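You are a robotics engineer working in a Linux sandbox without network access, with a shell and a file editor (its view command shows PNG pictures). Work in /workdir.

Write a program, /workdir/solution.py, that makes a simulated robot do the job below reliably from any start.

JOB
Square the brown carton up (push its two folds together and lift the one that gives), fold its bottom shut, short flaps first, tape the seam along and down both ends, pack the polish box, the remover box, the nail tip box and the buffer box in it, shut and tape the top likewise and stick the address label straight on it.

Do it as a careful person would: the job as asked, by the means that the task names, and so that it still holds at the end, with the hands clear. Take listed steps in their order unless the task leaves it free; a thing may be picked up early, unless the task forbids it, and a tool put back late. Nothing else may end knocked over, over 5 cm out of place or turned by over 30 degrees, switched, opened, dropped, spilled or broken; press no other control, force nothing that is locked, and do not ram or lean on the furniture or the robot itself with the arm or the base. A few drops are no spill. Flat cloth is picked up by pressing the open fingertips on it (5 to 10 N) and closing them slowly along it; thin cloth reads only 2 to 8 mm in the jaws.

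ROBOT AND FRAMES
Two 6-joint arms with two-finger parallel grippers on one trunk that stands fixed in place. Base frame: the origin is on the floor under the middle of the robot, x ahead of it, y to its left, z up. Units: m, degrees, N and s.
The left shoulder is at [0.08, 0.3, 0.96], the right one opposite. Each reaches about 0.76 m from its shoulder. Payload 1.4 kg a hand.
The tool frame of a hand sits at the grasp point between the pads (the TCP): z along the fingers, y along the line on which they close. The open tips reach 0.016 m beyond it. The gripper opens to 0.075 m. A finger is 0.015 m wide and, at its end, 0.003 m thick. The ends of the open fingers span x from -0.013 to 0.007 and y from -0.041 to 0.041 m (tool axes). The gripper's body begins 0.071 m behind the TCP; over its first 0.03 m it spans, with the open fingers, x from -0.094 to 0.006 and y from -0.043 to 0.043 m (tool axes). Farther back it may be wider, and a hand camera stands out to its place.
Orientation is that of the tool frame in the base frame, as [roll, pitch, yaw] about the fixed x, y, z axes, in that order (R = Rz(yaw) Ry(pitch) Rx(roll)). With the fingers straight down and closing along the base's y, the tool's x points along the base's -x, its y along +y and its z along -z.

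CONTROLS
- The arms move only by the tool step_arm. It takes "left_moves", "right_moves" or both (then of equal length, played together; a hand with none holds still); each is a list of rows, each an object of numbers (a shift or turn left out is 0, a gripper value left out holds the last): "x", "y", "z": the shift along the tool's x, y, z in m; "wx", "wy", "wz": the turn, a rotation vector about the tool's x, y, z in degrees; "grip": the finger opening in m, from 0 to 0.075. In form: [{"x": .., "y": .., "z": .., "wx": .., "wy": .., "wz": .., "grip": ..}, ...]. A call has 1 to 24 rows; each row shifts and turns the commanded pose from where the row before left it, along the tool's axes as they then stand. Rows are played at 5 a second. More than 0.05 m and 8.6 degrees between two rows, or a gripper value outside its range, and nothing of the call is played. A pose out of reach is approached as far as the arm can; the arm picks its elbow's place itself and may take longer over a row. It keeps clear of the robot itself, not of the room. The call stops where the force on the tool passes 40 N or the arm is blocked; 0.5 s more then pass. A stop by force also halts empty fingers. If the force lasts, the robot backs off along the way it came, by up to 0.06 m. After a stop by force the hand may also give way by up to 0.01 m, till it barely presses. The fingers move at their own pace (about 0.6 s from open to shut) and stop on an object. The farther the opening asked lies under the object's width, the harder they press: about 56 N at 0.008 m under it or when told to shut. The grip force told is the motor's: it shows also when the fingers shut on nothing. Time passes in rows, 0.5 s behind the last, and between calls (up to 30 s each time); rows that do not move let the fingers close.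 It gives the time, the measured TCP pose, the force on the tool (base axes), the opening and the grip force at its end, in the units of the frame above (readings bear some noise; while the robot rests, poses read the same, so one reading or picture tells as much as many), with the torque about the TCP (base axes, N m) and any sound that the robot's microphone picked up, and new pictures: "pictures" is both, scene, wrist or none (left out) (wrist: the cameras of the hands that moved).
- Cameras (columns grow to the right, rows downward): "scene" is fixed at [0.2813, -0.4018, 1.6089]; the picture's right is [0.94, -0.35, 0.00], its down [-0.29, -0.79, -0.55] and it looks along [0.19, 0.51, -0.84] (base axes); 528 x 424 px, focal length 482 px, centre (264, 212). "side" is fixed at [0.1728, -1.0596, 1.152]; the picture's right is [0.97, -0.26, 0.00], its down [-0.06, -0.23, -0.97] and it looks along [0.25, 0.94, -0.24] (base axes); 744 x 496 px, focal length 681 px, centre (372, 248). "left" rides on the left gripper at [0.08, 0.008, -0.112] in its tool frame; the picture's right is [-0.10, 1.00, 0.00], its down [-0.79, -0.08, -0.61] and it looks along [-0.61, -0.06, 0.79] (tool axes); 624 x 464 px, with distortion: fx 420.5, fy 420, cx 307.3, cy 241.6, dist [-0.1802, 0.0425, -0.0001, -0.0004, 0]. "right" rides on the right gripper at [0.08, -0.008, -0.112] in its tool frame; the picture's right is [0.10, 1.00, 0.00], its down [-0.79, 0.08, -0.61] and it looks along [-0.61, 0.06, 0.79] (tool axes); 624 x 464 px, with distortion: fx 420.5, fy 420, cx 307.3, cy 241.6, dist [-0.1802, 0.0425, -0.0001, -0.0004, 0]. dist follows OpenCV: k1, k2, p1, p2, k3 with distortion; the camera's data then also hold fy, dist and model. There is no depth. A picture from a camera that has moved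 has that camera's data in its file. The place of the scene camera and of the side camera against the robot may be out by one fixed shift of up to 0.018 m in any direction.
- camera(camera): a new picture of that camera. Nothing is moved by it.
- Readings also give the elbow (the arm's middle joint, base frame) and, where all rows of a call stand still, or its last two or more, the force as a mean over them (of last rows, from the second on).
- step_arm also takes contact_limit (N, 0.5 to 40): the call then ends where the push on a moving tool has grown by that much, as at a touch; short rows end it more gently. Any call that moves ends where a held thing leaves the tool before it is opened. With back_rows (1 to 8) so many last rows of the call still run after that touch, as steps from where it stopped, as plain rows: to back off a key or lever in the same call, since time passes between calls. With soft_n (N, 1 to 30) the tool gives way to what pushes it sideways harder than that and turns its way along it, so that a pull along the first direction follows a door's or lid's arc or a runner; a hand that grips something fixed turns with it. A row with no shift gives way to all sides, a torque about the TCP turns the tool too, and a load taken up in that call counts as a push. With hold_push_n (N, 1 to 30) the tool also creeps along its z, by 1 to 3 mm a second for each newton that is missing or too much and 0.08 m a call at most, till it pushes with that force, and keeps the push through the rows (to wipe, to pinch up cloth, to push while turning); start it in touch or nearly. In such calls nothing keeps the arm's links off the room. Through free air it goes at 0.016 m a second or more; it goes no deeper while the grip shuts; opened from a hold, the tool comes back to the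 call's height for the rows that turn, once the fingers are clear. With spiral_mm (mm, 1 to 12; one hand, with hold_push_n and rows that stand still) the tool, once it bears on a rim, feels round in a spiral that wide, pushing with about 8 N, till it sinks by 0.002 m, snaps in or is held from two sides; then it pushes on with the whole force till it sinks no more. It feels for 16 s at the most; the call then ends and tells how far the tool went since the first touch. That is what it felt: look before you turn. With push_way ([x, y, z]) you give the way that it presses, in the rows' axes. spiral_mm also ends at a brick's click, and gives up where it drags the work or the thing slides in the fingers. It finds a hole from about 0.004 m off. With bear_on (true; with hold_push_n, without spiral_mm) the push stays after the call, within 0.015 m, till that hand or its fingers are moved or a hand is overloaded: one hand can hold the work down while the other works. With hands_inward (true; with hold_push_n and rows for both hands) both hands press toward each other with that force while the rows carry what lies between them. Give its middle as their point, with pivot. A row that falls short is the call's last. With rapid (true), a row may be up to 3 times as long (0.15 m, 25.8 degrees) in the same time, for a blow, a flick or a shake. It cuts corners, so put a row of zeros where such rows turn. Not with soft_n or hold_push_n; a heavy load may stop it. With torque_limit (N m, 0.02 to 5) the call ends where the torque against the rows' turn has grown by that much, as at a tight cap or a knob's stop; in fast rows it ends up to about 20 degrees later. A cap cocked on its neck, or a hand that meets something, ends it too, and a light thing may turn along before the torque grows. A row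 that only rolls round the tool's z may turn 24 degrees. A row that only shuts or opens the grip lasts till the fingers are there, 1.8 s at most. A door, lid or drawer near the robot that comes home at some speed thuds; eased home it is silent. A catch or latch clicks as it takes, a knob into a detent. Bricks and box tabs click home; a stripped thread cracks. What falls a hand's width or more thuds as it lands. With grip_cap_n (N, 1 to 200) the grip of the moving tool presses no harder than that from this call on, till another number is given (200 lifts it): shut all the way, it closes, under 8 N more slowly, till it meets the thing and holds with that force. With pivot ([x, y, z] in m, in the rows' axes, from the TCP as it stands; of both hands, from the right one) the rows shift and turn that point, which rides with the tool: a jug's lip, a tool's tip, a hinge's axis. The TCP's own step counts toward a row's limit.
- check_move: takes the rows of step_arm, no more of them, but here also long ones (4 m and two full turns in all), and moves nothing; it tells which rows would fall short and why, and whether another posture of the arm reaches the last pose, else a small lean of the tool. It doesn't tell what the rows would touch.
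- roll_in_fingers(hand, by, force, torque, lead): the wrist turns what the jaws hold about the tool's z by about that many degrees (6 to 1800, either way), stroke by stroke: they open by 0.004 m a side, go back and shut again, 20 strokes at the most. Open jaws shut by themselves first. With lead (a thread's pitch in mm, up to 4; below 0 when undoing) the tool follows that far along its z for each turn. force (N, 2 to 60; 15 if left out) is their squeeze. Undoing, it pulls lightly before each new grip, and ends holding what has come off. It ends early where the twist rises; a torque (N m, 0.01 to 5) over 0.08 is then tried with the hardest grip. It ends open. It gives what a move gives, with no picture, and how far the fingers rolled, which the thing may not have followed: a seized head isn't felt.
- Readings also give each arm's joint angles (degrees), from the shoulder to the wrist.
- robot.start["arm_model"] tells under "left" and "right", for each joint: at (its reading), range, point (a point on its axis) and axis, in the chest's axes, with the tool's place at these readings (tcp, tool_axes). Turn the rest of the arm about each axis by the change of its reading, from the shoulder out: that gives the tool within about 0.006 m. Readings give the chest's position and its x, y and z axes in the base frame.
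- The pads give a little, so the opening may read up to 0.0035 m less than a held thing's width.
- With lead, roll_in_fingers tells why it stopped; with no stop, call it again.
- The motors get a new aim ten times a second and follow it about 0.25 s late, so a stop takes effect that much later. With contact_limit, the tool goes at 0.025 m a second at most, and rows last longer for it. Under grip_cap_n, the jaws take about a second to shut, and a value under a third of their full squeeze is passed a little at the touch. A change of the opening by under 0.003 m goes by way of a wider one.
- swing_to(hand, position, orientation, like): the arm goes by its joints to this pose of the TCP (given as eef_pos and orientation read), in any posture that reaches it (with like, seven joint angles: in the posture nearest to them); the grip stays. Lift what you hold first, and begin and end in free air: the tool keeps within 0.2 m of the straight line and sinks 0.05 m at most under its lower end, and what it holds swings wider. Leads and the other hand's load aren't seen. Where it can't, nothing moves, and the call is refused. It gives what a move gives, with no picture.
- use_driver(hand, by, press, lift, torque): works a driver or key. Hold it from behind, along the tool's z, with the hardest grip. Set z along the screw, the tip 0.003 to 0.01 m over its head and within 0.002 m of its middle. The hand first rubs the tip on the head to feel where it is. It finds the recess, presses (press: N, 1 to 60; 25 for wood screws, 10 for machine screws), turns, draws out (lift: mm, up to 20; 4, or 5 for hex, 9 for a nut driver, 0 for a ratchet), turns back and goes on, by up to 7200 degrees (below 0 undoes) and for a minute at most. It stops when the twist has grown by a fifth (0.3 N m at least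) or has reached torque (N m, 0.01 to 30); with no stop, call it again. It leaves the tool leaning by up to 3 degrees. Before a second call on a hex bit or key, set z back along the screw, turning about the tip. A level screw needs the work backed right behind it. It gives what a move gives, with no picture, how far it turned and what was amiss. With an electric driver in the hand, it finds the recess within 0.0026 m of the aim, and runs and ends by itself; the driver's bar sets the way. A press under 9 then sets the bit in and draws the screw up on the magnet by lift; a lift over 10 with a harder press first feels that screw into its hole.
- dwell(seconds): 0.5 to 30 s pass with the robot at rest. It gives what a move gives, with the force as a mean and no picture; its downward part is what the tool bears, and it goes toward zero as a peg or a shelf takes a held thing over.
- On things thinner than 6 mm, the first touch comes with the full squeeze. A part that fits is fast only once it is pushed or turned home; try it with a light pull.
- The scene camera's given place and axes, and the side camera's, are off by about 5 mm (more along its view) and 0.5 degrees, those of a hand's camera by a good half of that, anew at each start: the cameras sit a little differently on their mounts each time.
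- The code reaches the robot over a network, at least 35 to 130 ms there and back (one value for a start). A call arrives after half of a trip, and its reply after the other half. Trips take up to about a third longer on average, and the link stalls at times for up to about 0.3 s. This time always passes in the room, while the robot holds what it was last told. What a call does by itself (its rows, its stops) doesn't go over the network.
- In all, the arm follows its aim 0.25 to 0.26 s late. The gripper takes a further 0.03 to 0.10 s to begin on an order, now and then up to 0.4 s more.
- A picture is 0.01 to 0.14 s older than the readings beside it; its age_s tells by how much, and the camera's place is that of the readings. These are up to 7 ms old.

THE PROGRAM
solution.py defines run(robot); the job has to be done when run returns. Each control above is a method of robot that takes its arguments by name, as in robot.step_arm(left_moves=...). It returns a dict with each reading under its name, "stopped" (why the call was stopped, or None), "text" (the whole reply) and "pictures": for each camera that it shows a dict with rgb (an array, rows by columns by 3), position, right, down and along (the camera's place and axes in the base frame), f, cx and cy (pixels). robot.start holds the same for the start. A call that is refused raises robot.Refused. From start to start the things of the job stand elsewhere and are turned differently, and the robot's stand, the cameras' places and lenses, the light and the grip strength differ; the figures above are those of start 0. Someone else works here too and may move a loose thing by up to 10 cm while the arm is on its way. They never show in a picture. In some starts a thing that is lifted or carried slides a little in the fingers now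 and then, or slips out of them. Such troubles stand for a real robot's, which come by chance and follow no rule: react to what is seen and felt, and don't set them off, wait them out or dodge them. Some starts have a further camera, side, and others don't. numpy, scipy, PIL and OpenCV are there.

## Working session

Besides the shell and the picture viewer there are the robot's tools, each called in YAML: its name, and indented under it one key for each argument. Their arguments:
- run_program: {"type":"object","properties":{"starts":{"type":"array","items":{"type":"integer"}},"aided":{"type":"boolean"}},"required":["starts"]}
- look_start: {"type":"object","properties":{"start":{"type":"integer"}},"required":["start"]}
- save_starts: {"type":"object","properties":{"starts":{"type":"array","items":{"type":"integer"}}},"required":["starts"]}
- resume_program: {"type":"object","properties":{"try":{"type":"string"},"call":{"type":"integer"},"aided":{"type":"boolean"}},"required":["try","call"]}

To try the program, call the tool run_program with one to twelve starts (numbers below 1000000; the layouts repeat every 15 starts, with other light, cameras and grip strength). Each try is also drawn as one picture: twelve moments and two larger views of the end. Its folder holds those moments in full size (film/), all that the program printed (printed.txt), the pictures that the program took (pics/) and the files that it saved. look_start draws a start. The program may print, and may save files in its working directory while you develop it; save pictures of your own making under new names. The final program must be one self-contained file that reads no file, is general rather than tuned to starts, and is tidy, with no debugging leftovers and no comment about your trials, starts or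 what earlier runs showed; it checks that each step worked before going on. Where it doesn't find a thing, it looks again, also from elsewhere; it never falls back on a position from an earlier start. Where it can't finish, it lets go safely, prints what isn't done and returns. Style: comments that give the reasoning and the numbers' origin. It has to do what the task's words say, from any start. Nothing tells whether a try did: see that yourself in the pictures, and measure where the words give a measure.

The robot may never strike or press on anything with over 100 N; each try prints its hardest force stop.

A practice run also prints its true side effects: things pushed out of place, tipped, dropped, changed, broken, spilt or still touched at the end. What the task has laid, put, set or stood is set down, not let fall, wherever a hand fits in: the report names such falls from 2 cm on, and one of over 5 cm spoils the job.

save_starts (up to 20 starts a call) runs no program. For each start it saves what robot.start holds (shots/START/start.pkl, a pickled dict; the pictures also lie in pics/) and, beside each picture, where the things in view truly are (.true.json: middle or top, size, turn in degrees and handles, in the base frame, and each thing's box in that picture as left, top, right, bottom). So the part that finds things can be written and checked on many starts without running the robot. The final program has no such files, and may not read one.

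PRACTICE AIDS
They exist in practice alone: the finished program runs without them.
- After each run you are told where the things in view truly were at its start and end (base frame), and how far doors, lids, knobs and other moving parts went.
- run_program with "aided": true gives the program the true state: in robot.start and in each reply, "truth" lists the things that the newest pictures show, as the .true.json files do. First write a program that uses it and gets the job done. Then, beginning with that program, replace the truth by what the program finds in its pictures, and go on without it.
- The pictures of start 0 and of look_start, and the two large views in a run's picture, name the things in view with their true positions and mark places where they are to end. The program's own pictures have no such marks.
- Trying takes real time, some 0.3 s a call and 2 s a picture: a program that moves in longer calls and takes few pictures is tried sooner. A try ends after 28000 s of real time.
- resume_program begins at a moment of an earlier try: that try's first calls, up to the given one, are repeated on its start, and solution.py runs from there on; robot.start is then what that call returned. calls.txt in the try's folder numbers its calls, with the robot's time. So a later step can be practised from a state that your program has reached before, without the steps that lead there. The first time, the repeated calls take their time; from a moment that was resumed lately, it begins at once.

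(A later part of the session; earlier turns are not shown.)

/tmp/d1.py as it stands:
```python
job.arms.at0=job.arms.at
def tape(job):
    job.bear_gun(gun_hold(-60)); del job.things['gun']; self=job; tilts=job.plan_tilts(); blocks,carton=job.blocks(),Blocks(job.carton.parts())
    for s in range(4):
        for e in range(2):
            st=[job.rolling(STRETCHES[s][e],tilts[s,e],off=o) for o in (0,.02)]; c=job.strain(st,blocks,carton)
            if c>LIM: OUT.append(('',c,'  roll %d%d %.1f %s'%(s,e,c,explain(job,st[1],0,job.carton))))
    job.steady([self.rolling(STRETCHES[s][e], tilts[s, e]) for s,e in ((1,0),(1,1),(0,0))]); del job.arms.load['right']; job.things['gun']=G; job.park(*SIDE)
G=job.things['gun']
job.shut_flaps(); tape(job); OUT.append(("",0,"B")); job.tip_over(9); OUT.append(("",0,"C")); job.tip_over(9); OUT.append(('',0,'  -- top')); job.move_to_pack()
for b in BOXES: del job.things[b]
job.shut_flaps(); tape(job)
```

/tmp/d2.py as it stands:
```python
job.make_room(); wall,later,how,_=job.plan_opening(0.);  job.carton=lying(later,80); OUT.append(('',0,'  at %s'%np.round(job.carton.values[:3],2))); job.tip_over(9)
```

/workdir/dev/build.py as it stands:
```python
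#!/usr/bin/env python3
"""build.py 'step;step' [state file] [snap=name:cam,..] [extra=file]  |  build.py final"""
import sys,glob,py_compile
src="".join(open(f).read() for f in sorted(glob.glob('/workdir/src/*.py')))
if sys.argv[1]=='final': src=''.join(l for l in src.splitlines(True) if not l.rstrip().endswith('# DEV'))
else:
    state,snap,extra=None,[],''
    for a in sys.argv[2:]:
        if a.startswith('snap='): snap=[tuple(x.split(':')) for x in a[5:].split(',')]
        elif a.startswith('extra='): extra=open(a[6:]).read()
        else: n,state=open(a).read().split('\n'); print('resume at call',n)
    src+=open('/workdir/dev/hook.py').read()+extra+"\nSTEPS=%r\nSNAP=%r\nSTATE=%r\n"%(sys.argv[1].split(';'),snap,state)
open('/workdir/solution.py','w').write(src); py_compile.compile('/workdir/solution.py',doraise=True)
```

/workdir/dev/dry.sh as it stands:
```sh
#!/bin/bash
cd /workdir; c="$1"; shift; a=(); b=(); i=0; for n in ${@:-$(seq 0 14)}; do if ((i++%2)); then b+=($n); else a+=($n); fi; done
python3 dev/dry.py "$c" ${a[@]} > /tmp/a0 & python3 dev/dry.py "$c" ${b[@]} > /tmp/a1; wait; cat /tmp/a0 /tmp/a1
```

```bash
cd /workdir; sed -i 's/job.move_to_pack()$/job.pack()/; s/^for b in BOXES: del job.things\[b\]//' /tmp/d1.py; time LIM=2 dev/dry.sh "$(cat /tmp/d2.py /tmp/d1.py)" | cut -c1-170
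```

```text
layout 0 edge 0.29
  at [ 0.45 -0.06  0.  ]
B
C
  -- top
layout 2 edge 0.35
  at [ 0.48 -0.13 -1.3 ]
B
C
  -- top
layout 4 edge 0.30
  at [ 0.46 -0.06  0.  ]
B
C
  -- top
layout 6 edge 0.25
  at [  0.4   -0.17 -10.53]
  plan_tipping [0.368 -0.08 -6.35 -49 29.1 38 0.105] 2.9 l q3=81; r q2=164; r q3=86; r q3=90; r q5=-107; r q5=-120
B
C
  -- top
layout 8 edge 0.18
  at [ 0.38 -0.06  0.  ]
B
C
  -- top
layout 10 edge 0.29
  at [ 0.45 -0.06  0.  ]
B
C
  -- top
layout 12 edge 0.23
  at [ 0.39 -0.15 -7.29]
  plan_tipping [0.349 -0.047 -4.34 -45.3 28.2 38 0.292] 3.0 l q3=77; l q3=83; r q3=86; r q3=89; r q5=-107; r q5=-120
B
C
  -- top
layout 14 edge 0.30
  at [ 0.46 -0.06  0.  ]
B
C
  -- top
layout 1 edge 0.35
  plan_opening [0 0 0 -0.03 11 13.9 58 74.1] 13.4 l arm7-feeder -0; l fing-feeder -9
  at [ 0.49 -0.19 -9.38]
  plan_tipping [0.455 -0.091 -2.03 -66.9 38 37.5 1] 10.5 l arm14-feeder 3; l arm4-feeder 2; l fing-feeder -6; l q2=39; l q2=41; l q3=79; r q2=49; r q2=52; r q3=95; r q3=9
  shutting_spot [0.482 -0.094 -9.85 2.72 2.67] 2.8 l q2=51; l q4=4; l q4=6; l q4=9; r q3=77; r q4=1; r q4=3; r q4=4; r q5=-112
B
C
  plan_tipping [0.412 -0.102 -4.87 -70.1 38 26.1 1] 2.8 l arm14-feeder 8; l fing-feeder 0; l fing-feeder 2; l q3=-88; l q3=-90; r q2=165; r q2=167; r q3=-84; r q3=79; r q
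  -- top
  shutting_spot [0.447 -0.116 -14.3 8.33 3.66] 7.6 l arm4-feeder -7; l q2=32; l q2=44; l q4=10; l q4=9; r q3=78; r q4=2; r q4=4; r q4=5; r q5=-112
  take_hold:l [12.7] 12.0 l arm14-feeder 13; l arm5-feeder -7; l fing-feeder -5; l q2=24; l q2=32; l q4=13; r arm4-carton 12
  roll 00 5.9 r q2=37; r fing-feeder 1
layout 3 edge 0.13
  at [ 0.37 -0.12 -1.  ]
  plan_tipping [0.267 -0.021 -2.14 -33.2 26 38 0.59] 2.5 l q3=82; r q3=85; r q3=88; r q5=-108; r q5=-119
B
C
  -- top
layout 5 edge 0.28
  at [ 0.44 -0.15 -8.64]
B
C
  -- top
layout 7 edge 0.33
  at [  0.48  -0.17 -10.12]
B
C
  -- top
layout 9 edge 0.30
  at [  0.47  -0.18 -10.89]
B
C
  -- top
layout 11 edge 0.24
  at [ 0.4  -0.13 -1.93]
  plan_tipping [0.374 -0.133 -13.8 -47.6 15 38 0.172] 3.3 l arm14-feeder 7; l q3=-79; l q3=79; l q4=11; l q4=12; r q3=88; r q3=91; r q5=-106; r q5=-117
B
C
  -- top
layout 13 edge 0.25
  at [  0.4   -0.18 -11.28]
  plan_tipping [0.393 -0.116 -9.6 -63.5 32.2 38 0.996] 2.8 l q2=51; l q2=52; l q3=79; r q2=168; r q2=172; r q3=79; r q3=83; r q5=-119
B
C
  -- top
real	5m15.968s
user	9m8.046s
sys	0m0.354s
```

```bash
cd /workdir; cat dev/all.sh dev/tri.sh; dev/all.sh
```

```text
dev/build.py 'survey;square_up;stand_bottom_up;shut_flaps;tape_seam;stand_upright;pack;job.shut_flaps( );job.tape_seam( );stick_label;clear_hands' "$@"
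#!/bin/bash
# tri.sh RUN [max lines]: troubles of all starts of a run
for d in /workdir/runs/$1_start*; do echo "--- ${d##*start} $(grep '^==' $d/log.txt | tail -1)"; grep -e TROUBLE -e '!!' -e '   bare' -e thud -e STOP $d/log.txt | grep -v -e 'search plan:' -e 'search steady' -e 'search plan_opening' | sed -E 's/<[a-z_]+:[0-9]+//; s/\| C.*(STOP|heard)/\1/; s/; the commanded.*//; s/stopped in row//; s/ +/ /g' | cut -c1-130 | head -${2:-8}; done
```

run_program:
  starts: [15,16,18,20,21,22,23,25,26,27,29]
  aided: true

```text
start 15: the program ran to its end; ended at 1321 s after 623 calls; force stops 0; side effects: order label is still touched; picture: runs/075_start15/film.png
truly, at the start (base frame, m): brown carton middle [0.474, 0.01, 0.742], turned -90.0 degrees; polish box middle [0.404, 0.431, 0.763], turned -95.0 degrees; brown carton inside top [0.432, 0.01, 0.818], turned -90.0 degrees; remover box middle [0.486, 0.424, 0.765], turned -95.0 degrees; nail tip box middle [0.394, 0.309, 0.757], turned -95.0 degrees; buffer box middle [0.476, 0.302, 0.759], turned -95.0 degrees; address label middle [0.59, 0.341, 0.821], turned -95.0 degrees; brown carton front bottom flap middle [0.388, 0.01, 0.742], turned to 0.0 degrees (shut 90.0, open 0.0); brown carton left bottom flap middle [0.392, 0.04, 0.748], turned to 0.0 degrees (shut 90.0, open 0.0); brown carton back bottom flap middle [0.388, -0.14, 0.751], turned to 0.0 degrees (shut 90.0, open 0.0); brown carton right bottom flap middle [0.392, -0.17, 0.744], turned to -0.0 degrees (shut 90.0, open 0.0); brown carton left wall middle [0.474, 0.04, 0.748], turned to 2.0 degrees (shut 90.0, open 0.0); brown carton back wall middle [0.475, -0.14, 0.751], turned to 178.0 degrees (shut 90.0, open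 0.0); brown carton right wall middle [0.475, -0.17, 0.744], turned to 2.0 degrees (shut 90.0, open 0.0); green work board middle [0.524, 0.366, 0.743], turned -95.0 degrees; brown carton left top flap middle [0.557, 0.04, 0.748], turned to 0.0 degrees (shut 90.0, open 0.0)
truly, at the end (base frame, m): brown carton middle [0.476, 0.022, 0.79], turned -71.0 degrees; address label middle [0.408, 0.328, 0.989], turned -165.0 degrees; brown carton left top flap middle [0.382, 0.06, 0.834], turned to 89.7 degrees (shut 90.0, open 0.0); green work board middle [0.524, 0.366, 0.743], turned -95.0 degrees; label feeder middle [0.628, 0.338, 0.783], turned -95.0 degrees; brown carton front top flap middle [0.44, 0.009, 0.838], turned to 90.0 degrees (shut 90.0, open 0.0); red tape gun middle [0.459, -0.354, 0.775], turned -1.0 degrees; brown carton back top flap middle [0.368, -0.018, 0.838], turned to 90.0 degrees (shut 90.0, open 0.0); brown carton right top flap middle [0.426, -0.07, 0.834], turned to 89.7 degrees (shut 90.0, open 0.0); brown work board middle [0.502, -0.36, 0.743], turned -90.0 degrees; brown carton right wall middle [0.439, -0.105, 0.79], turned to 89.0 degrees (shut 90.0, open 0.0); brown carton back wall middle [0.332, -0.031, 0.79], turned to 91.0 degrees (shut 90.0, open 0.0)
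truly, parts that move: brown carton front bottom flap turns from 90 (shut) to 0 (open) degrees: 0 at the start, -1.3 to 90.3 on the way, 90 at the end; brown carton left bottom flap turns from 90 (shut) to 0 (open) degrees: 0 at the start, -2.2 to 98 on the way, 89.7 at the end; brown carton back bottom flap turns from 90 (shut) to 0 (open) degrees: 0 at the start, -1.3 to 90.3 on the way, 90 at the end; brown carton right bottom flap turns from 90 (shut) to 0 (open) degrees: -0 at the start, -3.7 to 99.4 on the way, 89.7 at the end; brown carton left wall turns from 90 (shut) to 0 (open) degrees: 2 at the start, 2 to 135 on the way, 89 at the end; brown carton back wall turns from 90 (shut) to 0 (open) degrees: 178 at the start, 45 to 178 on the way, 91 at the end; brown carton right wall turns from 90 (shut) to 0 (open) degrees: 2 at the start, 2 to 135 on the way, 89 at the end; brown carton left top flap turns from 90 (shut) to 0 (open) degrees: 0 at the start, -0.6 to 98.4 on the way, 89.7 at the end
FAILED stick_label Trouble('nothing green of the right size was found')
C[ 0.404 -0.005  0.79 ] y19 p-90 r0 w89 bT90 fT90 lT90 rT90

start 16: the program ran to its end; ended at 315 s after 161 calls; force stops 6, the hardest at 54 N; side effects: none; picture: runs/075_start16/film.png
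truly, at the start (base frame, m): brown carton middle [0.499, -0.104, 0.742], turned -88.0 degrees; polish box middle [0.562, 0.319, 0.763], turned 178.0 degrees; brown carton inside top [0.457, -0.106, 0.818], turned -88.0 degrees; remover box middle [0.559, 0.236, 0.765], turned 178.0 degrees; nail tip box middle [0.439, 0.323, 0.757], turned 178.0 degrees; buffer box middle [0.436, 0.24, 0.759], turned 178.0 degrees; address label middle [0.481, 0.129, 0.821], turned 178.0 degrees; label feeder middle [0.48, 0.091, 0.783], turned 178.0 degrees; green work board middle [0.503, 0.196, 0.743], turned 178.0 degrees; brown carton left bottom flap middle [0.416, -0.077, 0.748], turned to 0.0 degrees (shut 90.0, open 0.0); brown carton front bottom flap middle [0.413, -0.107, 0.742], turned to 0.0 degrees (shut 90.0, open 0.0); brown carton back bottom flap middle [0.418, -0.257, 0.751], turned to 0.0 degrees (shut 90.0, open 0.0); brown carton left wall middle [0.498, -0.074, 0.748], turned to 2.0 degrees (shut 90.0, open 0.0); brown carton right bottom flap middle [0.423, -0.287, 0.744], turned to -0.0 degrees (shut 90.0, open 0.0); brown carton back wall middle [0.504, -0.254, 0.751], turned to 178.0 degrees (shut 90.0, open 0.0); brown carton right wall middle [0.506, -0.284, 0.744], turned to 2.0 degrees (shut 90.0, open 0.0)
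truly, at the end (base frame, m): brown carton middle [0.427, -0.078, 0.742], turned -92.0 degrees; polish box middle [0.562, 0.319, 0.763], turned 178.0 degrees; brown carton inside top [0.385, -0.077, 0.818], turned -92.0 degrees; remover box middle [0.559, 0.236, 0.765], turned 178.0 degrees; nail tip box middle [0.439, 0.323, 0.757], turned 178.0 degrees; buffer box middle [0.437, 0.24, 0.759], turned 178.0 degrees; address label middle [0.481, 0.127, 0.821], turned 180.0 degrees; brown carton back bottom flap middle [0.335, -0.212, 0.806], turned to 0.0 degrees (shut 90.0, open 0.0); brown carton left bottom flap middle [0.347, -0.038, 0.775], turned to 0.0 degrees (shut 90.0, open 0.0); brown carton back wall middle [0.422, -0.216, 0.806], turned to 156.5 degrees (shut 90.0, open 0.0); brown carton right bottom flap middle [0.338, -0.249, 0.772], turned to -0.1 degrees (shut 90.0, open 0.0); brown carton left wall middle [0.429, -0.041, 0.775], turned to 23.5 degrees (shut 90.0, open 0.0); brown carton right wall middle [0.42, -0.253, 0.772], turned to 23.5 degrees (shut 90.0, open 0.0); label feeder middle [0.481, 0.089, 0.783], turned 180.0 degrees; brown carton front bottom flap middle [0.341, -0.075, 0.742], turned to 0.5 degrees (shut 90.0, open 0.0); brown carton back top flap middle [0.508, -0.219, 0.806], turned to 0.0 degrees (shut 90.0, open 0.0)
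truly, parts that move: brown carton left bottom flap turns from 90 (shut) to 0 (open) degrees: 0 at the start, 0 to 0 on the way, 0 at the end; brown carton front bottom flap turns from 90 (shut) to 0 (open) degrees: 0 at the start, 0 to 0.5 on the way, 0.5 at the end; brown carton back bottom flap turns from 90 (shut) to 0 (open) degrees: 0 at the start, 0 to 0 on the way, 0 at the end; brown carton left wall turns from 90 (shut) to 0 (open) degrees: 2 at the start, 2 to 69.7 on the way, 23.5 at the end; brown carton right bottom flap turns from 90 (shut) to 0 (open) degrees: -0 at the start, -0.1 to -0 on the way, -0.1 at the end; brown carton back wall turns from 90 (shut) to 0 (open) degrees: 178 at the start, 110.3 to 178 on the way, 156.5 at the end; brown carton right wall turns from 90 (shut) to 0 (open) degrees: 2 at the start, 2 to 69.7 on the way, 23.5 at the end; brown carton back top flap turns from 90 (shut) to 0 (open) degrees: 0 at the start, 0 to 0 on the way, 0 at the end
FAILED square_up Trouble('the carton does not stay open')
C[ 0.425 -0.147  0.774] y-2 p-0 r0 w24 bB0 fB0 lB0 rB-0 bT0

start 18: the program ran to its end; ended at 1272 s after 602 calls; force stops 0; side effects: none; picture: runs/075_start18/film.png
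truly, at the start (base frame, m): brown carton middle [0.328, -0.053, 0.742], turned -78.0 degrees; polish box middle [0.563, 0.154, 0.763], turned 85.0 degrees; brown carton inside top [0.287, -0.062, 0.818], turned -78.0 degrees; remover box middle [0.48, 0.161, 0.765], turned 85.0 degrees; nail tip box middle [0.573, 0.277, 0.757], turned 85.0 degrees; buffer box middle [0.49, 0.283, 0.759], turned 85.0 degrees; address label middle [0.377, 0.245, 0.821], turned 85.0 degrees; brown carton left wall middle [0.322, -0.023, 0.748], turned to 2.0 degrees (shut 90.0, open 0.0); brown carton left bottom flap middle [0.241, -0.041, 0.748], turned to 0.0 degrees (shut 90.0, open 0.0); brown carton front bottom flap middle [0.244, -0.071, 0.742], turned to 0.0 degrees (shut 90.0, open 0.0); label feeder middle [0.339, 0.248, 0.783], turned 85.0 degrees; brown carton back wall middle [0.36, -0.199, 0.751], turned to 178.0 degrees (shut 90.0, open 0.0); brown carton left top flap middle [0.402, -0.006, 0.748], turned to 0.0 degrees (shut 90.0, open 0.0); brown carton front top flap middle [0.413, -0.035, 0.742], turned to 0.0 degrees (shut 90.0, open 0.0); brown carton back bottom flap middle [0.276, -0.218, 0.751], turned to 0.0 degrees (shut 90.0, open 0.0); brown carton back top flap middle [0.444, -0.181, 0.751], turned to 0.0 degrees (shut 90.0, open 0.0)
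truly, at the end (base frame, m): brown carton middle [0.46, -0.131, 0.79], turned -125.0 degrees; address label middle [0.376, 0.245, 0.821], turned 85.0 degrees; label feeder middle [0.338, 0.248, 0.783], turned 85.0 degrees; green work board middle [0.443, 0.219, 0.743], turned 85.0 degrees; brown carton right top flap middle [0.355, -0.146, 0.834], turned to 89.7 degrees (shut 90.0, open 0.0); red tape gun middle [0.328, -0.45, 0.775], turned 2.0 degrees; brown carton back wall middle [0.331, -0.049, 0.79], turned to 92.5 degrees (shut 90.0, open 0.0); brown carton back top flap middle [0.362, -0.071, 0.838], turned to 90.0 degrees (shut 90.0, open 0.0); brown carton left top flap middle [0.436, -0.034, 0.834], turned to 89.7 degrees (shut 90.0, open 0.0); brown carton right wall middle [0.335, -0.178, 0.79], turned to 87.5 degrees (shut 90.0, open 0.0); brown carton front top flap middle [0.429, -0.109, 0.838], turned to 90.0 degrees (shut 90.0, open 0.0); brown carton left wall middle [0.456, -0.002, 0.79], turned to 87.5 degrees (shut 90.0, open 0.0); brown work board middle [0.337, -0.45, 0.743], turned -88.0 degrees; brown carton back bottom flap middle [0.362, -0.071, 0.742], turned to 90.0 degrees (shut 90.0, open 0.0); leaflet middle [0.636, -0.243, 0.873], turned -90.0 degrees
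truly, parts that move: brown carton left wall turns from 90 (shut) to 0 (open) degrees: 2 at the start, 2 to 135 on the way, 87.5 at the end; brown carton left bottom flap turns from 90 (shut) to 0 (open) degrees: 0 at the start, -3.5 to 99.9 on the way, 89.7 at the end; brown carton front bottom flap turns from 90 (shut) to 0 (open) degrees: 0 at the start, -1.4 to 90.3 on the way, 90 at the end; brown carton back wall turns from 90 (shut) to 0 (open) degrees: 178 at the start, 45 to 178 on the way, 92.5 at the end; brown carton left top flap turns from 90 (shut) to 0 (open) degrees: 0 at the start, -2.9 to 98 on the way, 89.7 at the end; brown carton front top flap turns from 90 (shut) to 0 (open) degrees: 0 at the start, 0 to 90.3 on the way, 90 at the end; brown carton back bottom flap turns from 90 (shut) to 0 (open) degrees: 0 at the start, -1 to 90.3 on the way, 90 at the end; brown carton back top flap turns from 90 (shut) to 0 (open) degrees: 0 at the start, -1.7 to 90.3 on the way, 90 at the end
FAILED stick_label Trouble('nothing pink of the right size was found')
C[ 0.396 -0.09   0.79 ] y-35 p-90 r0 w88 bB90 bT90 fT90 lT90 rT90

start 20: the program ran to its end; ended at 1333 s after 643 calls; force stops 0; side effects: none; picture: runs/075_start20/film.png
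truly, at the start (base frame, m): brown carton middle [0.482, -0.076, 0.742], turned -98.0 degrees; polish box middle [0.369, 0.24, 0.763], turned -91.0 degrees; brown carton inside top [0.44, -0.07, 0.818], turned -98.0 degrees; remover box middle [0.452, 0.239, 0.765], turned -91.0 degrees; nail tip box middle [0.366, 0.117, 0.757], turned -91.0 degrees; buffer box middle [0.449, 0.116, 0.759], turned -91.0 degrees; address label middle [0.56, 0.162, 0.821], turned -91.0 degrees; brown carton front bottom flap middle [0.396, -0.064, 0.742], turned to 0.0 degrees (shut 90.0, open 0.0); brown carton left bottom flap middle [0.405, -0.034, 0.748], turned to 0.0 degrees (shut 90.0, open 0.0); brown carton back bottom flap middle [0.374, -0.212, 0.751], turned to 0.0 degrees (shut 90.0, open 0.0); green work board middle [0.493, 0.183, 0.743], turned -91.0 degrees; brown carton right bottom flap middle [0.374, -0.242, 0.744], turned to -0.0 degrees (shut 90.0, open 0.0); brown carton left wall middle [0.486, -0.046, 0.748], turned to 2.0 degrees (shut 90.0, open 0.0); brown carton back wall middle [0.46, -0.225, 0.751], turned to 178.0 degrees (shut 90.0, open 0.0); label feeder middle [0.598, 0.161, 0.783], turned -91.0 degrees; brown carton right wall middle [0.455, -0.255, 0.744], turned to 2.0 degrees (shut 90.0, open 0.0)
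truly, at the end (base frame, m): brown carton middle [0.459, -0.096, 0.79], turned -106.0 degrees; address label middle [0.56, 0.162, 0.821], turned -91.0 degrees; brown carton left top flap middle [0.404, -0.009, 0.834], turned to 89.7 degrees (shut 90.0, open 0.0); brown carton right top flap middle [0.365, -0.14, 0.834], turned to 89.7 degrees (shut 90.0, open 0.0); brown carton left wall middle [0.415, 0.028, 0.79], turned to 89.8 degrees (shut 90.0, open 0.0); brown carton right wall middle [0.355, -0.177, 0.79], turned to 89.8 degrees (shut 90.0, open 0.0); brown carton back top flap middle [0.348, -0.064, 0.838], turned to 90.0 degrees (shut 90.0, open 0.0); brown carton front top flap middle [0.422, -0.085, 0.838], turned to 90.0 degrees (shut 90.0, open 0.0); brown carton back wall middle [0.311, -0.053, 0.79], turned to 90.2 degrees (shut 90.0, open 0.0); green work board middle [0.493, 0.183, 0.743], turned -91.0 degrees; label feeder middle [0.598, 0.161, 0.783], turned -91.0 degrees; red tape gun middle [0.46, -0.456, 0.775], turned -4.0 degrees; brown work board middle [0.488, -0.464, 0.743], turned -93.0 degrees
truly, parts that move: brown carton front bottom flap turns from 90 (shut) to 0 (open) degrees: 0 at the start, -1.5 to 90.3 on the way, 90 at the end; brown carton left bottom flap turns from 90 (shut) to 0 (open) degrees: 0 at the start, -3.6 to 95.7 on the way, 89.7 at the end; brown carton back bottom flap turns from 90 (shut) to 0 (open) degrees: 0 at the start, -1.5 to 90.3 on the way, 90 at the end; brown carton right bottom flap turns from 90 (shut) to 0 (open) degrees: -0 at the start, -7 to 98.2 on the way, 89.7 at the end; brown carton left wall turns from 90 (shut) to 0 (open) degrees: 2 at the start, 2 to 135 on the way, 89.8 at the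 end; brown carton back wall turns from 90 (shut) to 0 (open) degrees: 178 at the start, 45 to 178 on the way, 90.2 at the end; brown carton right wall turns from 90 (shut) to 0 (open) degrees: 2 at the start, 2 to 135 on the way, 89.8 at the end; brown carton right top flap turns from 90 (shut) to 0 (open) degrees: -0 at the start, -4 to 91.3 on the way, 89.7 at the end
FAILED job.tape_seam( ) Trouble('the tape has gaps')
C[ 0.385 -0.074  0.79 ] y-16 p-90 r-0 w90 bT90 fT90 lT90 rT90

start 21: the program ran to its end; ended at 1382 s after 682 calls; force stops 3, the hardest at 54 N; side effects: order label is still touched; picture: runs/075_start21/film.png
truly, at the start (base frame, m): brown carton middle [0.379, -0.103, 0.742], turned -99.0 degrees; polish box middle [0.382, 0.11, 0.763], turned -14.0 degrees; brown carton inside top [0.338, -0.096, 0.818], turned -99.0 degrees; remover box middle [0.402, 0.191, 0.765], turned -14.0 degrees; nail tip box middle [0.502, 0.081, 0.757], turned -14.0 degrees; buffer box middle [0.522, 0.161, 0.759], turned -14.0 degrees; address label middle [0.501, 0.28, 0.821], turned -14.0 degrees; brown carton left bottom flap middle [0.303, -0.059, 0.748], turned to 0.0 degrees (shut 90.0, open 0.0); brown carton front bottom flap middle [0.294, -0.088, 0.742], turned to 0.0 degrees (shut 90.0, open 0.0); brown carton left wall middle [0.384, -0.073, 0.748], turned to 2.0 degrees (shut 90.0, open 0.0); brown carton back bottom flap middle [0.27, -0.236, 0.751], turned to 0.0 degrees (shut 90.0, open 0.0); brown carton left top flap middle [0.466, -0.086, 0.748], turned to 0.0 degrees (shut 90.0, open 0.0); brown carton back wall middle [0.355, -0.25, 0.751], turned to 178.0 degrees (shut 90.0, open 0.0); brown carton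 front top flap middle [0.465, -0.117, 0.742], turned to 0.0 degrees (shut 90.0, open 0.0); brown carton right bottom flap middle [0.269, -0.267, 0.744], turned to -0.0 degrees (shut 90.0, open 0.0); brown carton right wall middle [0.35, -0.28, 0.744], turned to 2.0 degrees (shut 90.0, open 0.0)
truly, at the end (base frame, m): brown carton middle [0.44, -0.14, 0.79], turned -72.0 degrees; brown carton inside top [0.367, -0.163, 0.748], turned -72.0 degrees; address label middle [0.247, 0.211, 0.945], turned -1.0 degrees; brown carton right top flap middle [0.387, -0.232, 0.834], turned to 89.7 degrees (shut 90.0, open 0.0); brown carton back top flap middle [0.332, -0.181, 0.838], turned to 90.0 degrees (shut 90.0, open 0.0); green work board middle [0.466, 0.218, 0.743], turned -14.0 degrees; brown carton right wall middle [0.4, -0.268, 0.79], turned to 87.6 degrees (shut 90.0, open 0.0); brown carton front top flap middle [0.403, -0.152, 0.838], turned to 90.0 degrees (shut 90.0, open 0.0); label feeder middle [0.511, 0.317, 0.783], turned -14.0 degrees; brown carton back wall middle [0.295, -0.192, 0.79], turned to 92.4 degrees (shut 90.0, open 0.0); brown carton left top flap middle [0.348, -0.1, 0.834], turned to 89.7 degrees (shut 90.0, open 0.0); brown carton left wall middle [0.335, -0.064, 0.79], turned to 87.6 degrees (shut 90.0, open 0.0); red tape gun middle [0.429, -0.493, 0.775], turned -6.0 degrees; brown carton back bottom flap middle [0.332, -0.181, 0.742], turned to 90.0 degrees (shut 90.0, open 0.0); brown work board middle [0.455, -0.498, 0.743], turned -96.0 degrees; brown carton front bottom flap middle [0.403, -0.152, 0.742], turned to 90.0 degrees (shut 90.0, open 0.0)
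truly, parts that move: brown carton left bottom flap turns from 90 (shut) to 0 (open) degrees: 0 at the start, -1.6 to 99.9 on the way, 89.7 at the end; brown carton front bottom flap turns from 90 (shut) to 0 (open) degrees: 0 at the start, -1.7 to 90.3 on the way, 90 at the end; brown carton left wall turns from 90 (shut) to 0 (open) degrees: 2 at the start, 2 to 135 on the way, 87.6 at the end; brown carton back bottom flap turns from 90 (shut) to 0 (open) degrees: 0 at the start, 0 to 90.3 on the way, 90 at the end; brown carton left top flap turns from 90 (shut) to 0 (open) degrees: 0 at the start, -1.5 to 93.2 on the way, 89.7 at the end; brown carton back wall turns from 90 (shut) to 0 (open) degrees: 178 at the start, 45 to 178 on the way, 92.4 at the end; brown carton front top flap turns from 90 (shut) to 0 (open) degrees: 0 at the start, -3.5 to 90.3 on the way, 90 at the end; brown carton right bottom flap turns from 90 (shut) to 0 (open) degrees: -0 at the start, -8.3 to 99.3 on the way, 89.7 at the end
FAILED stick_label Trouble('nothing pink of the right size was found')
C[ 0.367 -0.166  0.79 ] y18 p-90 r0 w88 bB90 fB90 bT90 fT90 lT90 rT90

start 22: the program ran to its end; ended at 380 s after 191 calls; force stops 0; side effects: order gun is still touched; order back bottom is still touched; order front bottom is still touched; picture: runs/075_start22/film.png
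truly, at the start (base frame, m): brown carton middle [0.502, -0.121, 0.742], turned -67.0 degrees; polish box middle [0.523, 0.099, 0.763], turned 9.0 degrees; brown carton inside top [0.464, -0.137, 0.818], turned -67.0 degrees; remover box middle [0.51, 0.181, 0.765], turned 9.0 degrees; nail tip box middle [0.645, 0.119, 0.757], turned 9.0 degrees; buffer box middle [0.632, 0.201, 0.759], turned 9.0 degrees; address label middle [0.567, 0.302, 0.821], turned 9.0 degrees; brown carton left bottom flap middle [0.415, -0.125, 0.748], turned to 0.0 degrees (shut 90.0, open 0.0); brown carton front bottom flap middle [0.423, -0.154, 0.742], turned to 0.0 degrees (shut 90.0, open 0.0); brown carton left wall middle [0.491, -0.093, 0.748], turned to 2.0 degrees (shut 90.0, open 0.0); green work board middle [0.558, 0.232, 0.743], turned 9.0 degrees; brown carton back bottom flap middle [0.481, -0.292, 0.751], turned to 0.0 degrees (shut 90.0, open 0.0); label feeder middle [0.561, 0.339, 0.783], turned 9.0 degrees; brown carton left top flap middle [0.567, -0.061, 0.748], turned to 0.0 degrees (shut 90.0, open 0.0); brown carton right bottom flap middle [0.496, -0.319, 0.744], turned to -0.0 degrees (shut 90.0, open 0.0); brown carton front top flap middle [0.582, -0.087, 0.742], turned to 0.0 degrees (shut 90.0, open 0.0)
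truly, at the end (base frame, m): brown carton middle [0.384, -0.067, 0.864], turned -98.0 degrees; polish box middle [0.523, 0.099, 0.763], turned 9.0 degrees; brown carton inside top [0.46, -0.078, 0.906], turned -98.0 degrees; remover box middle [0.51, 0.181, 0.765], turned 9.0 degrees; nail tip box middle [0.645, 0.119, 0.757], turned 9.0 degrees; buffer box middle [0.632, 0.201, 0.759], turned 9.0 degrees; address label middle [0.567, 0.302, 0.821], turned 9.0 degrees; brown carton left bottom flap middle [0.468, -0.013, 0.909], turned to 89.5 degrees (shut 90.0, open 0.0); brown carton front bottom flap middle [0.421, -0.073, 0.917], turned to 82.3 degrees (shut 90.0, open 0.0); brown carton back bottom flap middle [0.497, -0.09, 0.916], turned to 83.9 degrees (shut 90.0, open 0.0); brown carton left wall middle [0.475, 0.024, 0.864], turned to 87.4 degrees (shut 90.0, open 0.0); brown carton back wall middle [0.535, -0.096, 0.864], turned to 92.6 degrees (shut 90.0, open 0.0); brown carton right bottom flap middle [0.451, -0.15, 0.909], turned to 89.5 degrees (shut 90.0, open 0.0); red tape gun middle [0.633, -0.506, 0.888], turned -8.0 degrees; brown carton left top flap middle [0.475, 0.024, 0.782], turned to 0.4 degrees (shut 90.0, open 0.0); brown carton front top flap middle [0.385, -0.067, 0.778], turned to 0.8 degrees (shut 90.0, open 0.0)
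truly, parts that move: brown carton left bottom flap turns from 90 (shut) to 0 (open) degrees: 0 at the start, -1.6 to 96.3 on the way, 89.5 at the end; brown carton front bottom flap turns from 90 (shut) to 0 (open) degrees: 0 at the start, -1.5 to 90.3 on the way, 82.3 at the end; brown carton left wall turns from 90 (shut) to 0 (open) degrees: 2 at the start, 2 to 135 on the way, 87.4 at the end; brown carton back bottom flap turns from 90 (shut) to 0 (open) degrees: 0 at the start, -0.5 to 90.3 on the way, 83.9 at the end; brown carton left top flap turns from 90 (shut) to 0 (open) degrees: 0 at the start, -0.2 to 0.4 on the way, 0.4 at the end; brown carton right bottom flap turns from 90 (shut) to 0 (open) degrees: -0 at the start, -5.5 to 100 on the way, 89.5 at the end; brown carton front top flap turns from 90 (shut) to 0 (open) degrees: 0 at the start, 0 to 0.8 on the way, 0.8 at the end; brown carton back wall turns from 90 (shut) to 0 (open) degrees: 178 at the start, 45 to 178 on the way, 92.6 at the end
FAILED tape_seam Trouble('stopped in row 10 (right hand): the arm was blocked; the commanded pose is now the measured
C[ 0.46  -0.082  0.864] y-8 p90 r0 w87 bB84 fB82 lB90 rB90 fT1 lT0

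start 23: the program ran to its end; ended at 968 s after 465 calls; force stops 1, the hardest at 48 N; side effects: none; picture: runs/075_start23/film.png
truly, at the start (base frame, m): brown carton middle [0.408, -0.027, 0.742], turned -79.0 degrees; polish box middle [0.51, 0.195, 0.763], turned 72.0 degrees; brown carton inside top [0.367, -0.035, 0.818], turned -79.0 degrees; remover box middle [0.431, 0.22, 0.765], turned 72.0 degrees; nail tip box middle [0.548, 0.312, 0.757], turned 72.0 degrees; buffer box middle [0.469, 0.337, 0.759], turned 72.0 degrees; address label middle [0.35, 0.326, 0.821], turned 72.0 degrees; label feeder middle [0.313, 0.337, 0.783], turned 72.0 degrees; brown carton left bottom flap middle [0.321, -0.014, 0.748], turned to 0.0 degrees (shut 90.0, open 0.0); brown carton front bottom flap middle [0.323, -0.044, 0.742], turned to 0.0 degrees (shut 90.0, open 0.0); green work board middle [0.408, 0.286, 0.743], turned 72.0 degrees; brown carton left wall middle [0.402, 0.002, 0.748], turned to 2.0 degrees (shut 90.0, open 0.0); brown carton back bottom flap middle [0.352, -0.191, 0.751], turned to 0.0 degrees (shut 90.0, open 0.0); brown carton right bottom flap middle [0.362, -0.22, 0.744], turned to -0.0 degrees (shut 90.0, open 0.0); brown carton back wall middle [0.437, -0.174, 0.751], turned to 178.0 degrees (shut 90.0, open 0.0); brown carton left top flap middle [0.483, 0.018, 0.748], turned to 0.0 degrees (shut 90.0, open 0.0)
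truly, at the end (base frame, m): brown carton middle [0.239, -0.122, 0.864], turned -138.0 degrees; polish box middle [0.51, 0.195, 0.763], turned 72.0 degrees; brown carton inside top [0.29, -0.18, 0.906], turned -138.0 degrees; remover box middle [0.431, 0.22, 0.765], turned 72.0 degrees; nail tip box middle [0.548, 0.312, 0.757], turned 72.0 degrees; buffer box middle [0.469, 0.337, 0.759], turned 72.0 degrees; address label middle [0.35, 0.326, 0.821], turned 72.0 degrees; brown carton front bottom flap middle [0.265, -0.151, 0.912], turned to 90.1 degrees (shut 90.0, open 0.0); brown carton left bottom flap middle [0.34, -0.134, 0.908], turned to 89.8 degrees (shut 90.0, open 0.0); brown carton back bottom flap middle [0.314, -0.21, 0.913], turned to 88.6 degrees (shut 90.0, open 0.0); brown carton left wall middle [0.369, -0.11, 0.864], turned to 88.8 degrees (shut 90.0, open 0.0); brown carton right bottom flap middle [0.239, -0.227, 0.908], turned to 89.8 degrees (shut 90.0, open 0.0); brown carton back wall middle [0.34, -0.239, 0.864], turned to 91.2 degrees (shut 90.0, open 0.0); brown carton right wall middle [0.21, -0.252, 0.864], turned to 88.8 degrees (shut 90.0, open 0.0); red tape gun middle [0.404, -0.257, 0.883], turned 25.0 degrees; brown carton back top flap middle [0.34, -0.239, 0.778], turned to -1.1 degrees (shut 90.0, open 0.0)
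truly, parts that move: brown carton left bottom flap turns from 90 (shut) to 0 (open) degrees: 0 at the start, -6.3 to 95.2 on the way, 89.8 at the end; brown carton front bottom flap turns from 90 (shut) to 0 (open) degrees: 0 at the start, -1.1 to 90.3 on the way, 90.1 at the end; brown carton left wall turns from 90 (shut) to 0 (open) degrees: 2 at the start, 2 to 135 on the way, 88.8 at the end; brown carton back bottom flap turns from 90 (shut) to 0 (open) degrees: 0 at the start, -0.4 to 90.3 on the way, 88.6 at the end; brown carton right bottom flap turns from 90 (shut) to 0 (open) degrees: -0 at the start, -8.3 to 96.6 on the way, 89.8 at the end; brown carton back wall turns from 90 (shut) to 0 (open) degrees: 178 at the start, 45 to 178 on the way, 91.2 at the end; brown carton left top flap turns from 90 (shut) to 0 (open) degrees: 0 at the start, 0 to 0 on the way, 0 at the end; brown carton right wall turns from 90 (shut) to 0 (open) degrees: 2 at the start, 2 to 135 on the way, 88.8 at the end
FAILED tape_seam Trouble('stopped in row 11 (left hand): the force on the tool passed its limit at 48 N (the readings
C[ 0.289 -0.181  0.864] y-48 p90 r-0 w89 bB89 fB90 lB90 rB90 bT-1

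start 25: the program ran to its end; ended at 1091 s after 531 calls; force stops 0; side effects: order label is still touched; picture: runs/075_start25/film.png
truly, at the start (base frame, m): brown carton middle [0.526, 0.018, 0.742], turned -107.0 degrees; polish box middle [0.396, 0.402, 0.763], turned -91.0 degrees; brown carton inside top [0.485, 0.03, 0.818], turned -107.0 degrees; remover box middle [0.479, 0.4, 0.765], turned -91.0 degrees; nail tip box middle [0.394, 0.279, 0.757], turned -91.0 degrees; buffer box middle [0.477, 0.277, 0.759], turned -91.0 degrees; address label middle [0.588, 0.324, 0.821], turned -91.0 degrees; brown carton back bottom flap middle [0.398, -0.099, 0.751], turned to 0.0 degrees (shut 90.0, open 0.0); brown carton right bottom flap middle [0.393, -0.129, 0.744], turned to -0.0 degrees (shut 90.0, open 0.0); brown carton front bottom flap middle [0.443, 0.044, 0.742], turned to 0.0 degrees (shut 90.0, open 0.0); brown carton left bottom flap middle [0.456, 0.071, 0.748], turned to 0.0 degrees (shut 90.0, open 0.0); brown carton back wall middle [0.481, -0.125, 0.751], turned to 178.0 degrees (shut 90.0, open 0.0); brown carton right wall middle [0.472, -0.154, 0.744], turned to 2.0 degrees (shut 90.0, open 0.0); green work board middle [0.52, 0.345, 0.743], turned -91.0 degrees; brown carton left wall middle [0.535, 0.047, 0.748], turned to 2.0 degrees (shut 90.0, open 0.0); brown carton back top flap middle [0.563, -0.151, 0.751], turned to 0.0 degrees (shut 90.0, open 0.0)
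truly, at the end (base frame, m): brown carton middle [0.485, 0.017, 0.79], turned -72.0 degrees; address label middle [0.452, 0.335, 0.996], turned -155.0 degrees; green work board middle [0.52, 0.345, 0.743], turned -91.0 degrees; label feeder middle [0.626, 0.323, 0.783], turned -91.0 degrees; brown carton front top flap middle [0.449, 0.006, 0.838], turned to 89.9 degrees (shut 90.0, open 0.0); brown carton back top flap middle [0.376, -0.019, 0.838], turned to 89.9 degrees (shut 90.0, open 0.0); red tape gun middle [0.477, -0.418, 0.775], turned -9.0 degrees; brown carton right top flap middle [0.433, -0.072, 0.834], turned to 89.7 degrees (shut 90.0, open 0.0); brown work board middle [0.494, -0.425, 0.743], turned -98.0 degrees; brown carton back wall middle [0.339, -0.031, 0.79], turned to 90.7 degrees (shut 90.0, open 0.0); brown carton right wall middle [0.444, -0.109, 0.79], turned to 89.3 degrees (shut 90.0, open 0.0)
truly, parts that move: brown carton back bottom flap turns from 90 (shut) to 0 (open) degrees: 0 at the start, -1.3 to 90.3 on the way, 90 at the end; brown carton right bottom flap turns from 90 (shut) to 0 (open) degrees: -0 at the start, -6.6 to 97.8 on the way, 89.7 at the end; brown carton front bottom flap turns from 90 (shut) to 0 (open) degrees: 0 at the start, 0 to 90.3 on the way, 90 at the end; brown carton left bottom flap turns from 90 (shut) to 0 (open) degrees: 0 at the start, -4.4 to 97.6 on the way, 89.7 at the end; brown carton back wall turns from 90 (shut) to 0 (open) degrees: 178 at the start, 45 to 178 on the way, 90.7 at the end; brown carton right wall turns from 90 (shut) to 0 (open) degrees: 2 at the start, 2 to 135 on the way, 89.3 at the end; brown carton left wall turns from 90 (shut) to 0 (open) degrees: 2 at the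 start, 2 to 135 on the way, 89.3 at the end; brown carton back top flap turns from 90 (shut) to 0 (open) degrees: 0 at the start, -2.5 to 90.3 on the way, 89.9 at the end
FAILED stick_label Trouble('nothing green of the right size was found')
C[ 0.412 -0.007  0.79 ] y18 p-90 r0 w89 bT90 fT90 lT90 rT90

start 26: the program ran to its end; ended at 1371 s after 636 calls; force stops 0; side effects: none; picture: runs/075_start26/film.png
truly, at the start (base frame, m): brown carton middle [0.425, -0.09, 0.742], turned -90.0 degrees; polish box middle [0.626, 0.177, 0.763], turned 88.0 degrees; brown carton inside top [0.382, -0.09, 0.818], turned -90.0 degrees; remover box middle [0.543, 0.179, 0.765], turned 89.0 degrees; nail tip box middle [0.629, 0.3, 0.757], turned 89.0 degrees; buffer box middle [0.546, 0.302, 0.759], turned 88.0 degrees; address label middle [0.435, 0.257, 0.821], turned 89.0 degrees; label feeder middle [0.397, 0.258, 0.783], turned 88.0 degrees; brown carton left bottom flap middle [0.342, -0.06, 0.748], turned to 0.0 degrees (shut 90.0, open 0.0); brown carton front bottom flap middle [0.338, -0.09, 0.742], turned to 0.0 degrees (shut 90.0, open 0.0); brown carton left wall middle [0.425, -0.06, 0.748], turned to 2.0 degrees (shut 90.0, open 0.0); green work board middle [0.502, 0.235, 0.743], turned 88.0 degrees; brown carton back bottom flap middle [0.338, -0.24, 0.751], turned to 0.0 degrees (shut 90.0, open 0.0); brown carton right bottom flap middle [0.342, -0.27, 0.744], turned to -0.0 degrees (shut 90.0, open 0.0); brown carton left top flap middle [0.507, -0.06, 0.748], turned to 0.0 degrees (shut 90.0, open 0.0); brown carton back wall middle [0.425, -0.24, 0.751], turned to 178.0 degrees (shut 90.0, open 0.0)
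truly, at the end (base frame, m): brown carton middle [0.441, -0.098, 0.79], turned -49.0 degrees; brown carton inside top [0.383, -0.148, 0.748], turned -49.0 degrees; address label middle [0.357, -0.172, 0.84], turned 40.0 degrees; brown carton back top flap middle [0.354, -0.174, 0.838], turned to 90.2 degrees (shut 90.0, open 0.0); brown carton right top flap middle [0.428, -0.2, 0.834], turned to 89.9 degrees (shut 90.0, open 0.0); label feeder middle [0.397, 0.258, 0.783], turned 89.0 degrees; brown carton back wall middle [0.325, -0.199, 0.79], turned to 90.5 degrees (shut 90.0, open 0.0); brown carton front top flap middle [0.412, -0.123, 0.838], turned to 90.1 degrees (shut 90.0, open 0.0); brown carton right wall middle [0.453, -0.229, 0.79], turned to 89.5 degrees (shut 90.0, open 0.0); red tape gun middle [0.415, -0.461, 0.775], turned 0.0 degrees; brown carton left top flap middle [0.338, -0.097, 0.834], turned to 89.9 degrees (shut 90.0, open 0.0); brown work board middle [0.451, -0.46, 0.743], turned -90.0 degrees; brown carton back bottom flap middle [0.354, -0.174, 0.742], turned to 90.0 degrees (shut 90.0, open 0.0); green work board middle [0.502, 0.235, 0.743], turned 89.0 degrees; brown carton left wall middle [0.313, -0.068, 0.79], turned to 89.5 degrees (shut 90.0, open 0.0)
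truly, parts that move: brown carton left bottom flap turns from 90 (shut) to 0 (open) degrees: 0 at the start, -4.3 to 99.4 on the way, 89.7 at the end; brown carton front bottom flap turns from 90 (shut) to 0 (open) degrees: 0 at the start, -1.4 to 90.3 on the way, 90 at the end; brown carton left wall turns from 90 (shut) to 0 (open) degrees: 2 at the start, 2 to 135 on the way, 89.5 at the end; brown carton back bottom flap turns from 90 (shut) to 0 (open) degrees: 0 at the start, -1.5 to 90.3 on the way, 90 at the end; brown carton right bottom flap turns from 90 (shut) to 0 (open) degrees: -0 at the start, -7.5 to 99.5 on the way, 89.7 at the end; brown carton left top flap turns from 90 (shut) to 0 (open) degrees: 0 at the start, -0.8 to 100 on the way, 89.9 at the end; brown carton back wall turns from 90 (shut) to 0 (open) degrees: 178 at the start, 45 to 178 on the way, 90.5 at the end; brown carton right wall turns from 90 (shut) to 0 (open) degrees: 2 at the start, 2 to 135 on the way, 89.5 at the end
C[ 0.383 -0.148  0.79 ] y41 p-90 r0 w90 bB90 bT90 fT90 lT90 rT90

start 27: the program ran to its end; ended at 609 s after 298 calls; force stops 0; side effects: none; picture: runs/075_start27/film.png
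truly, at the start (base frame, m): polish box middle [0.333, 0.25, 0.763], turned -94.0 degrees; brown carton inside top [0.432, -0.087, 0.818], turned -112.0 degrees; remover box middle [0.416, 0.244, 0.765], turned -94.0 degrees; nail tip box middle [0.324, 0.128, 0.757], turned -94.0 degrees; buffer box middle [0.407, 0.122, 0.759], turned -94.0 degrees; address label middle [0.52, 0.162, 0.821], turned -94.0 degrees; brown carton front bottom flap middle [0.391, -0.07, 0.742], turned to 0.0 degrees (shut 90.0, open 0.0); brown carton back bottom flap middle [0.335, -0.21, 0.751], turned to 0.0 degrees (shut 90.0, open 0.0); brown carton left bottom flap middle [0.405, -0.044, 0.748], turned to 0.0 degrees (shut 90.0, open 0.0); brown carton right bottom flap middle [0.328, -0.239, 0.744], turned to -0.0 degrees (shut 90.0, open 0.0); green work board middle [0.454, 0.187, 0.743], turned -94.0 degrees; brown carton back wall middle [0.416, -0.241, 0.751], turned to 178.0 degrees (shut 90.0, open 0.0); brown carton left wall middle [0.482, -0.074, 0.748], turned to 2.0 degrees (shut 90.0, open 0.0); brown carton right wall middle [0.405, -0.27, 0.744], turned to 2.0 degrees (shut 90.0, open 0.0); label feeder middle [0.558, 0.159, 0.783], turned -94.0 degrees; brown carton left top flap middle [0.559, -0.104, 0.748], turned to 0.0 degrees (shut 90.0, open 0.0)
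truly, at the end (base frame, m): brown carton middle [0.281, -0.042, 0.864], turned -108.0 degrees; polish box middle [0.333, 0.25, 0.763], turned -94.0 degrees; brown carton inside top [0.354, -0.066, 0.906], turned -108.0 degrees; remover box middle [0.416, 0.244, 0.765], turned -94.0 degrees; nail tip box middle [0.324, 0.128, 0.757], turned -94.0 degrees; buffer box middle [0.407, 0.122, 0.759], turned -94.0 degrees; address label middle [0.52, 0.162, 0.821], turned -94.0 degrees; brown carton right bottom flap middle [0.332, -0.133, 0.908], turned to 89.9 degrees (shut 90.0, open 0.0); brown carton left bottom flap middle [0.375, -0.002, 0.908], turned to 89.9 degrees (shut 90.0, open 0.0); brown carton right wall middle [0.32, -0.169, 0.864], turned to 89.2 degrees (shut 90.0, open 0.0); brown carton front bottom flap middle [0.317, -0.054, 0.912], turned to 90.2 degrees (shut 90.0, open 0.0); brown carton left wall middle [0.387, 0.034, 0.864], turned to 89.2 degrees (shut 90.0, open 0.0); brown carton back bottom flap middle [0.39, -0.08, 0.912], turned to 90.0 degrees (shut 90.0, open 0.0); brown carton right top flap middle [0.32, -0.169, 0.782], turned to -0.0 degrees (shut 90.0, open 0.0); brown carton left top flap middle [0.387, 0.034, 0.782], turned to 0.0 degrees (shut 90.0, open 0.0); brown carton back wall middle [0.426, -0.092, 0.864], turned to 90.8 degrees (shut 90.0, open 0.0)
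truly, parts that move: brown carton front bottom flap turns from 90 (shut) to 0 (open) degrees: 0 at the start, -0.6 to 90.3 on the way, 90.2 at the end; brown carton back bottom flap turns from 90 (shut) to 0 (open) degrees: 0 at the start, -1.6 to 90.3 on the way, 90 at the end; brown carton left bottom flap turns from 90 (shut) to 0 (open) degrees: 0 at the start, -4.6 to 99.9 on the way, 89.9 at the end; brown carton right bottom flap turns from 90 (shut) to 0 (open) degrees: -0 at the start, -6.7 to 100.3 on the way, 89.9 at the end; brown carton back wall turns from 90 (shut) to 0 (open) degrees: 178 at the start, 45 to 178 on the way, 90.8 at the end; brown carton left wall turns from 90 (shut) to 0 (open) degrees: 2 at the start, 2 to 135 on the way, 89.2 at the end; brown carton right wall turns from 90 (shut) to 0 (open) degrees: 2 at the start, 2 to 135 on the way, 89.2 at the end; brown carton left top flap turns from 90 (shut) to 0 (open) degrees: 0 at the start, 0 to 0 on the way, 0 at the end
FAILED stand_upright Trouble('the carton does not turn over')
C[ 0.354 -0.067  0.864] y-18 p90 r-0 w89 bB90 fB90 lB90 rB90 lT0 rT-0

start 29: the program ran to its end; ended at 1015 s after 506 calls; force stops 0; side effects: none; picture: runs/075_start29/film.png
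truly, at the start (base frame, m): brown carton middle [0.509, -0.017, 0.742], turned -106.0 degrees; polish box middle [0.437, 0.236, 0.763], turned -16.0 degrees; brown carton inside top [0.469, -0.005, 0.818], turned -106.0 degrees; remover box middle [0.46, 0.316, 0.765], turned -16.0 degrees; nail tip box middle [0.556, 0.202, 0.757], turned -16.0 degrees; buffer box middle [0.579, 0.282, 0.759], turned -16.0 degrees; address label middle [0.563, 0.401, 0.821], turned -16.0 degrees; brown carton front bottom flap middle [0.426, 0.007, 0.742], turned to 0.0 degrees (shut 90.0, open 0.0); brown carton back bottom flap middle [0.385, -0.137, 0.751], turned to 0.0 degrees (shut 90.0, open 0.0); brown carton left bottom flap middle [0.438, 0.035, 0.748], turned to 0.0 degrees (shut 90.0, open 0.0); brown carton right bottom flap middle [0.38, -0.167, 0.744], turned to -0.0 degrees (shut 90.0, open 0.0); brown carton back wall middle [0.468, -0.161, 0.751], turned to 178.0 degrees (shut 90.0, open 0.0); brown carton left wall middle [0.518, 0.012, 0.748], turned to 2.0 degrees (shut 90.0, open 0.0); green work board middle [0.525, 0.341, 0.743], turned -16.0 degrees; brown carton right wall middle [0.459, -0.19, 0.744], turned to 2.0 degrees (shut 90.0, open 0.0); brown carton left top flap middle [0.597, -0.011, 0.748], turned to 0.0 degrees (shut 90.0, open 0.0)
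truly, at the end (base frame, m): brown carton middle [0.497, 0.0, 0.79], turned -98.0 degrees; address label middle [0.563, 0.401, 0.821], turned -16.0 degrees; brown carton left top flap middle [0.43, 0.078, 0.834], turned to 89.8 degrees (shut 90.0, open 0.0); brown carton left wall middle [0.435, 0.116, 0.79], turned to 89.7 degrees (shut 90.0, open 0.0); brown carton back top flap middle [0.383, 0.015, 0.838], turned to 90.2 degrees (shut 90.0, open 0.0); brown carton front top flap middle [0.46, 0.005, 0.838], turned to 90.1 degrees (shut 90.0, open 0.0); brown carton back wall middle [0.345, 0.02, 0.79], turned to 90.3 degrees (shut 90.0, open 0.0); green work board middle [0.525, 0.341, 0.743], turned -16.0 degrees; brown carton right top flap middle [0.412, -0.058, 0.834], turned to 89.8 degrees (shut 90.0, open 0.0); label feeder middle [0.573, 0.438, 0.783], turned -16.0 degrees; red tape gun middle [0.48, -0.376, 0.775], turned -2.0 degrees; brown carton right wall middle [0.407, -0.096, 0.79], turned to 89.7 degrees (shut 90.0, open 0.0); brown work board middle [0.511, -0.38, 0.743], turned -91.0 degrees
truly, parts that move: brown carton front bottom flap turns from 90 (shut) to 0 (open) degrees: 0 at the start, -1.2 to 90.3 on the way, 90 at the end; brown carton back bottom flap turns from 90 (shut) to 0 (open) degrees: 0 at the start, -0.4 to 90.3 on the way, 90 at the end; brown carton left bottom flap turns from 90 (shut) to 0 (open) degrees: 0 at the start, -1.1 to 98.1 on the way, 89.7 at the end; brown carton right bottom flap turns from 90 (shut) to 0 (open) degrees: -0 at the start, -2.7 to 100.1 on the way, 89.7 at the end; brown carton back wall turns from 90 (shut) to 0 (open) degrees: 178 at the start, 45 to 178 on the way, 90.3 at the end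; brown carton left wall turns from 90 (shut) to 0 (open) degrees: 2 at the start, 2 to 135 on the way, 89.7 at the end; brown carton right wall turns from 90 (shut) to 0 (open) degrees: 2 at the start, 2 to 135 on the way, 89.7 at the end; brown carton left top flap turns from 90 (shut) to 0 (open) degrees: 0 at the start, -0.4 to 94.9 on the way, 89.8 at the end
FAILED stick_label Trouble('nothing pink of the right size was found')
C[0.421 0.01  0.79 ] y-8 p-90 r0 w90 bT90 fT90 lT90 rT90
```

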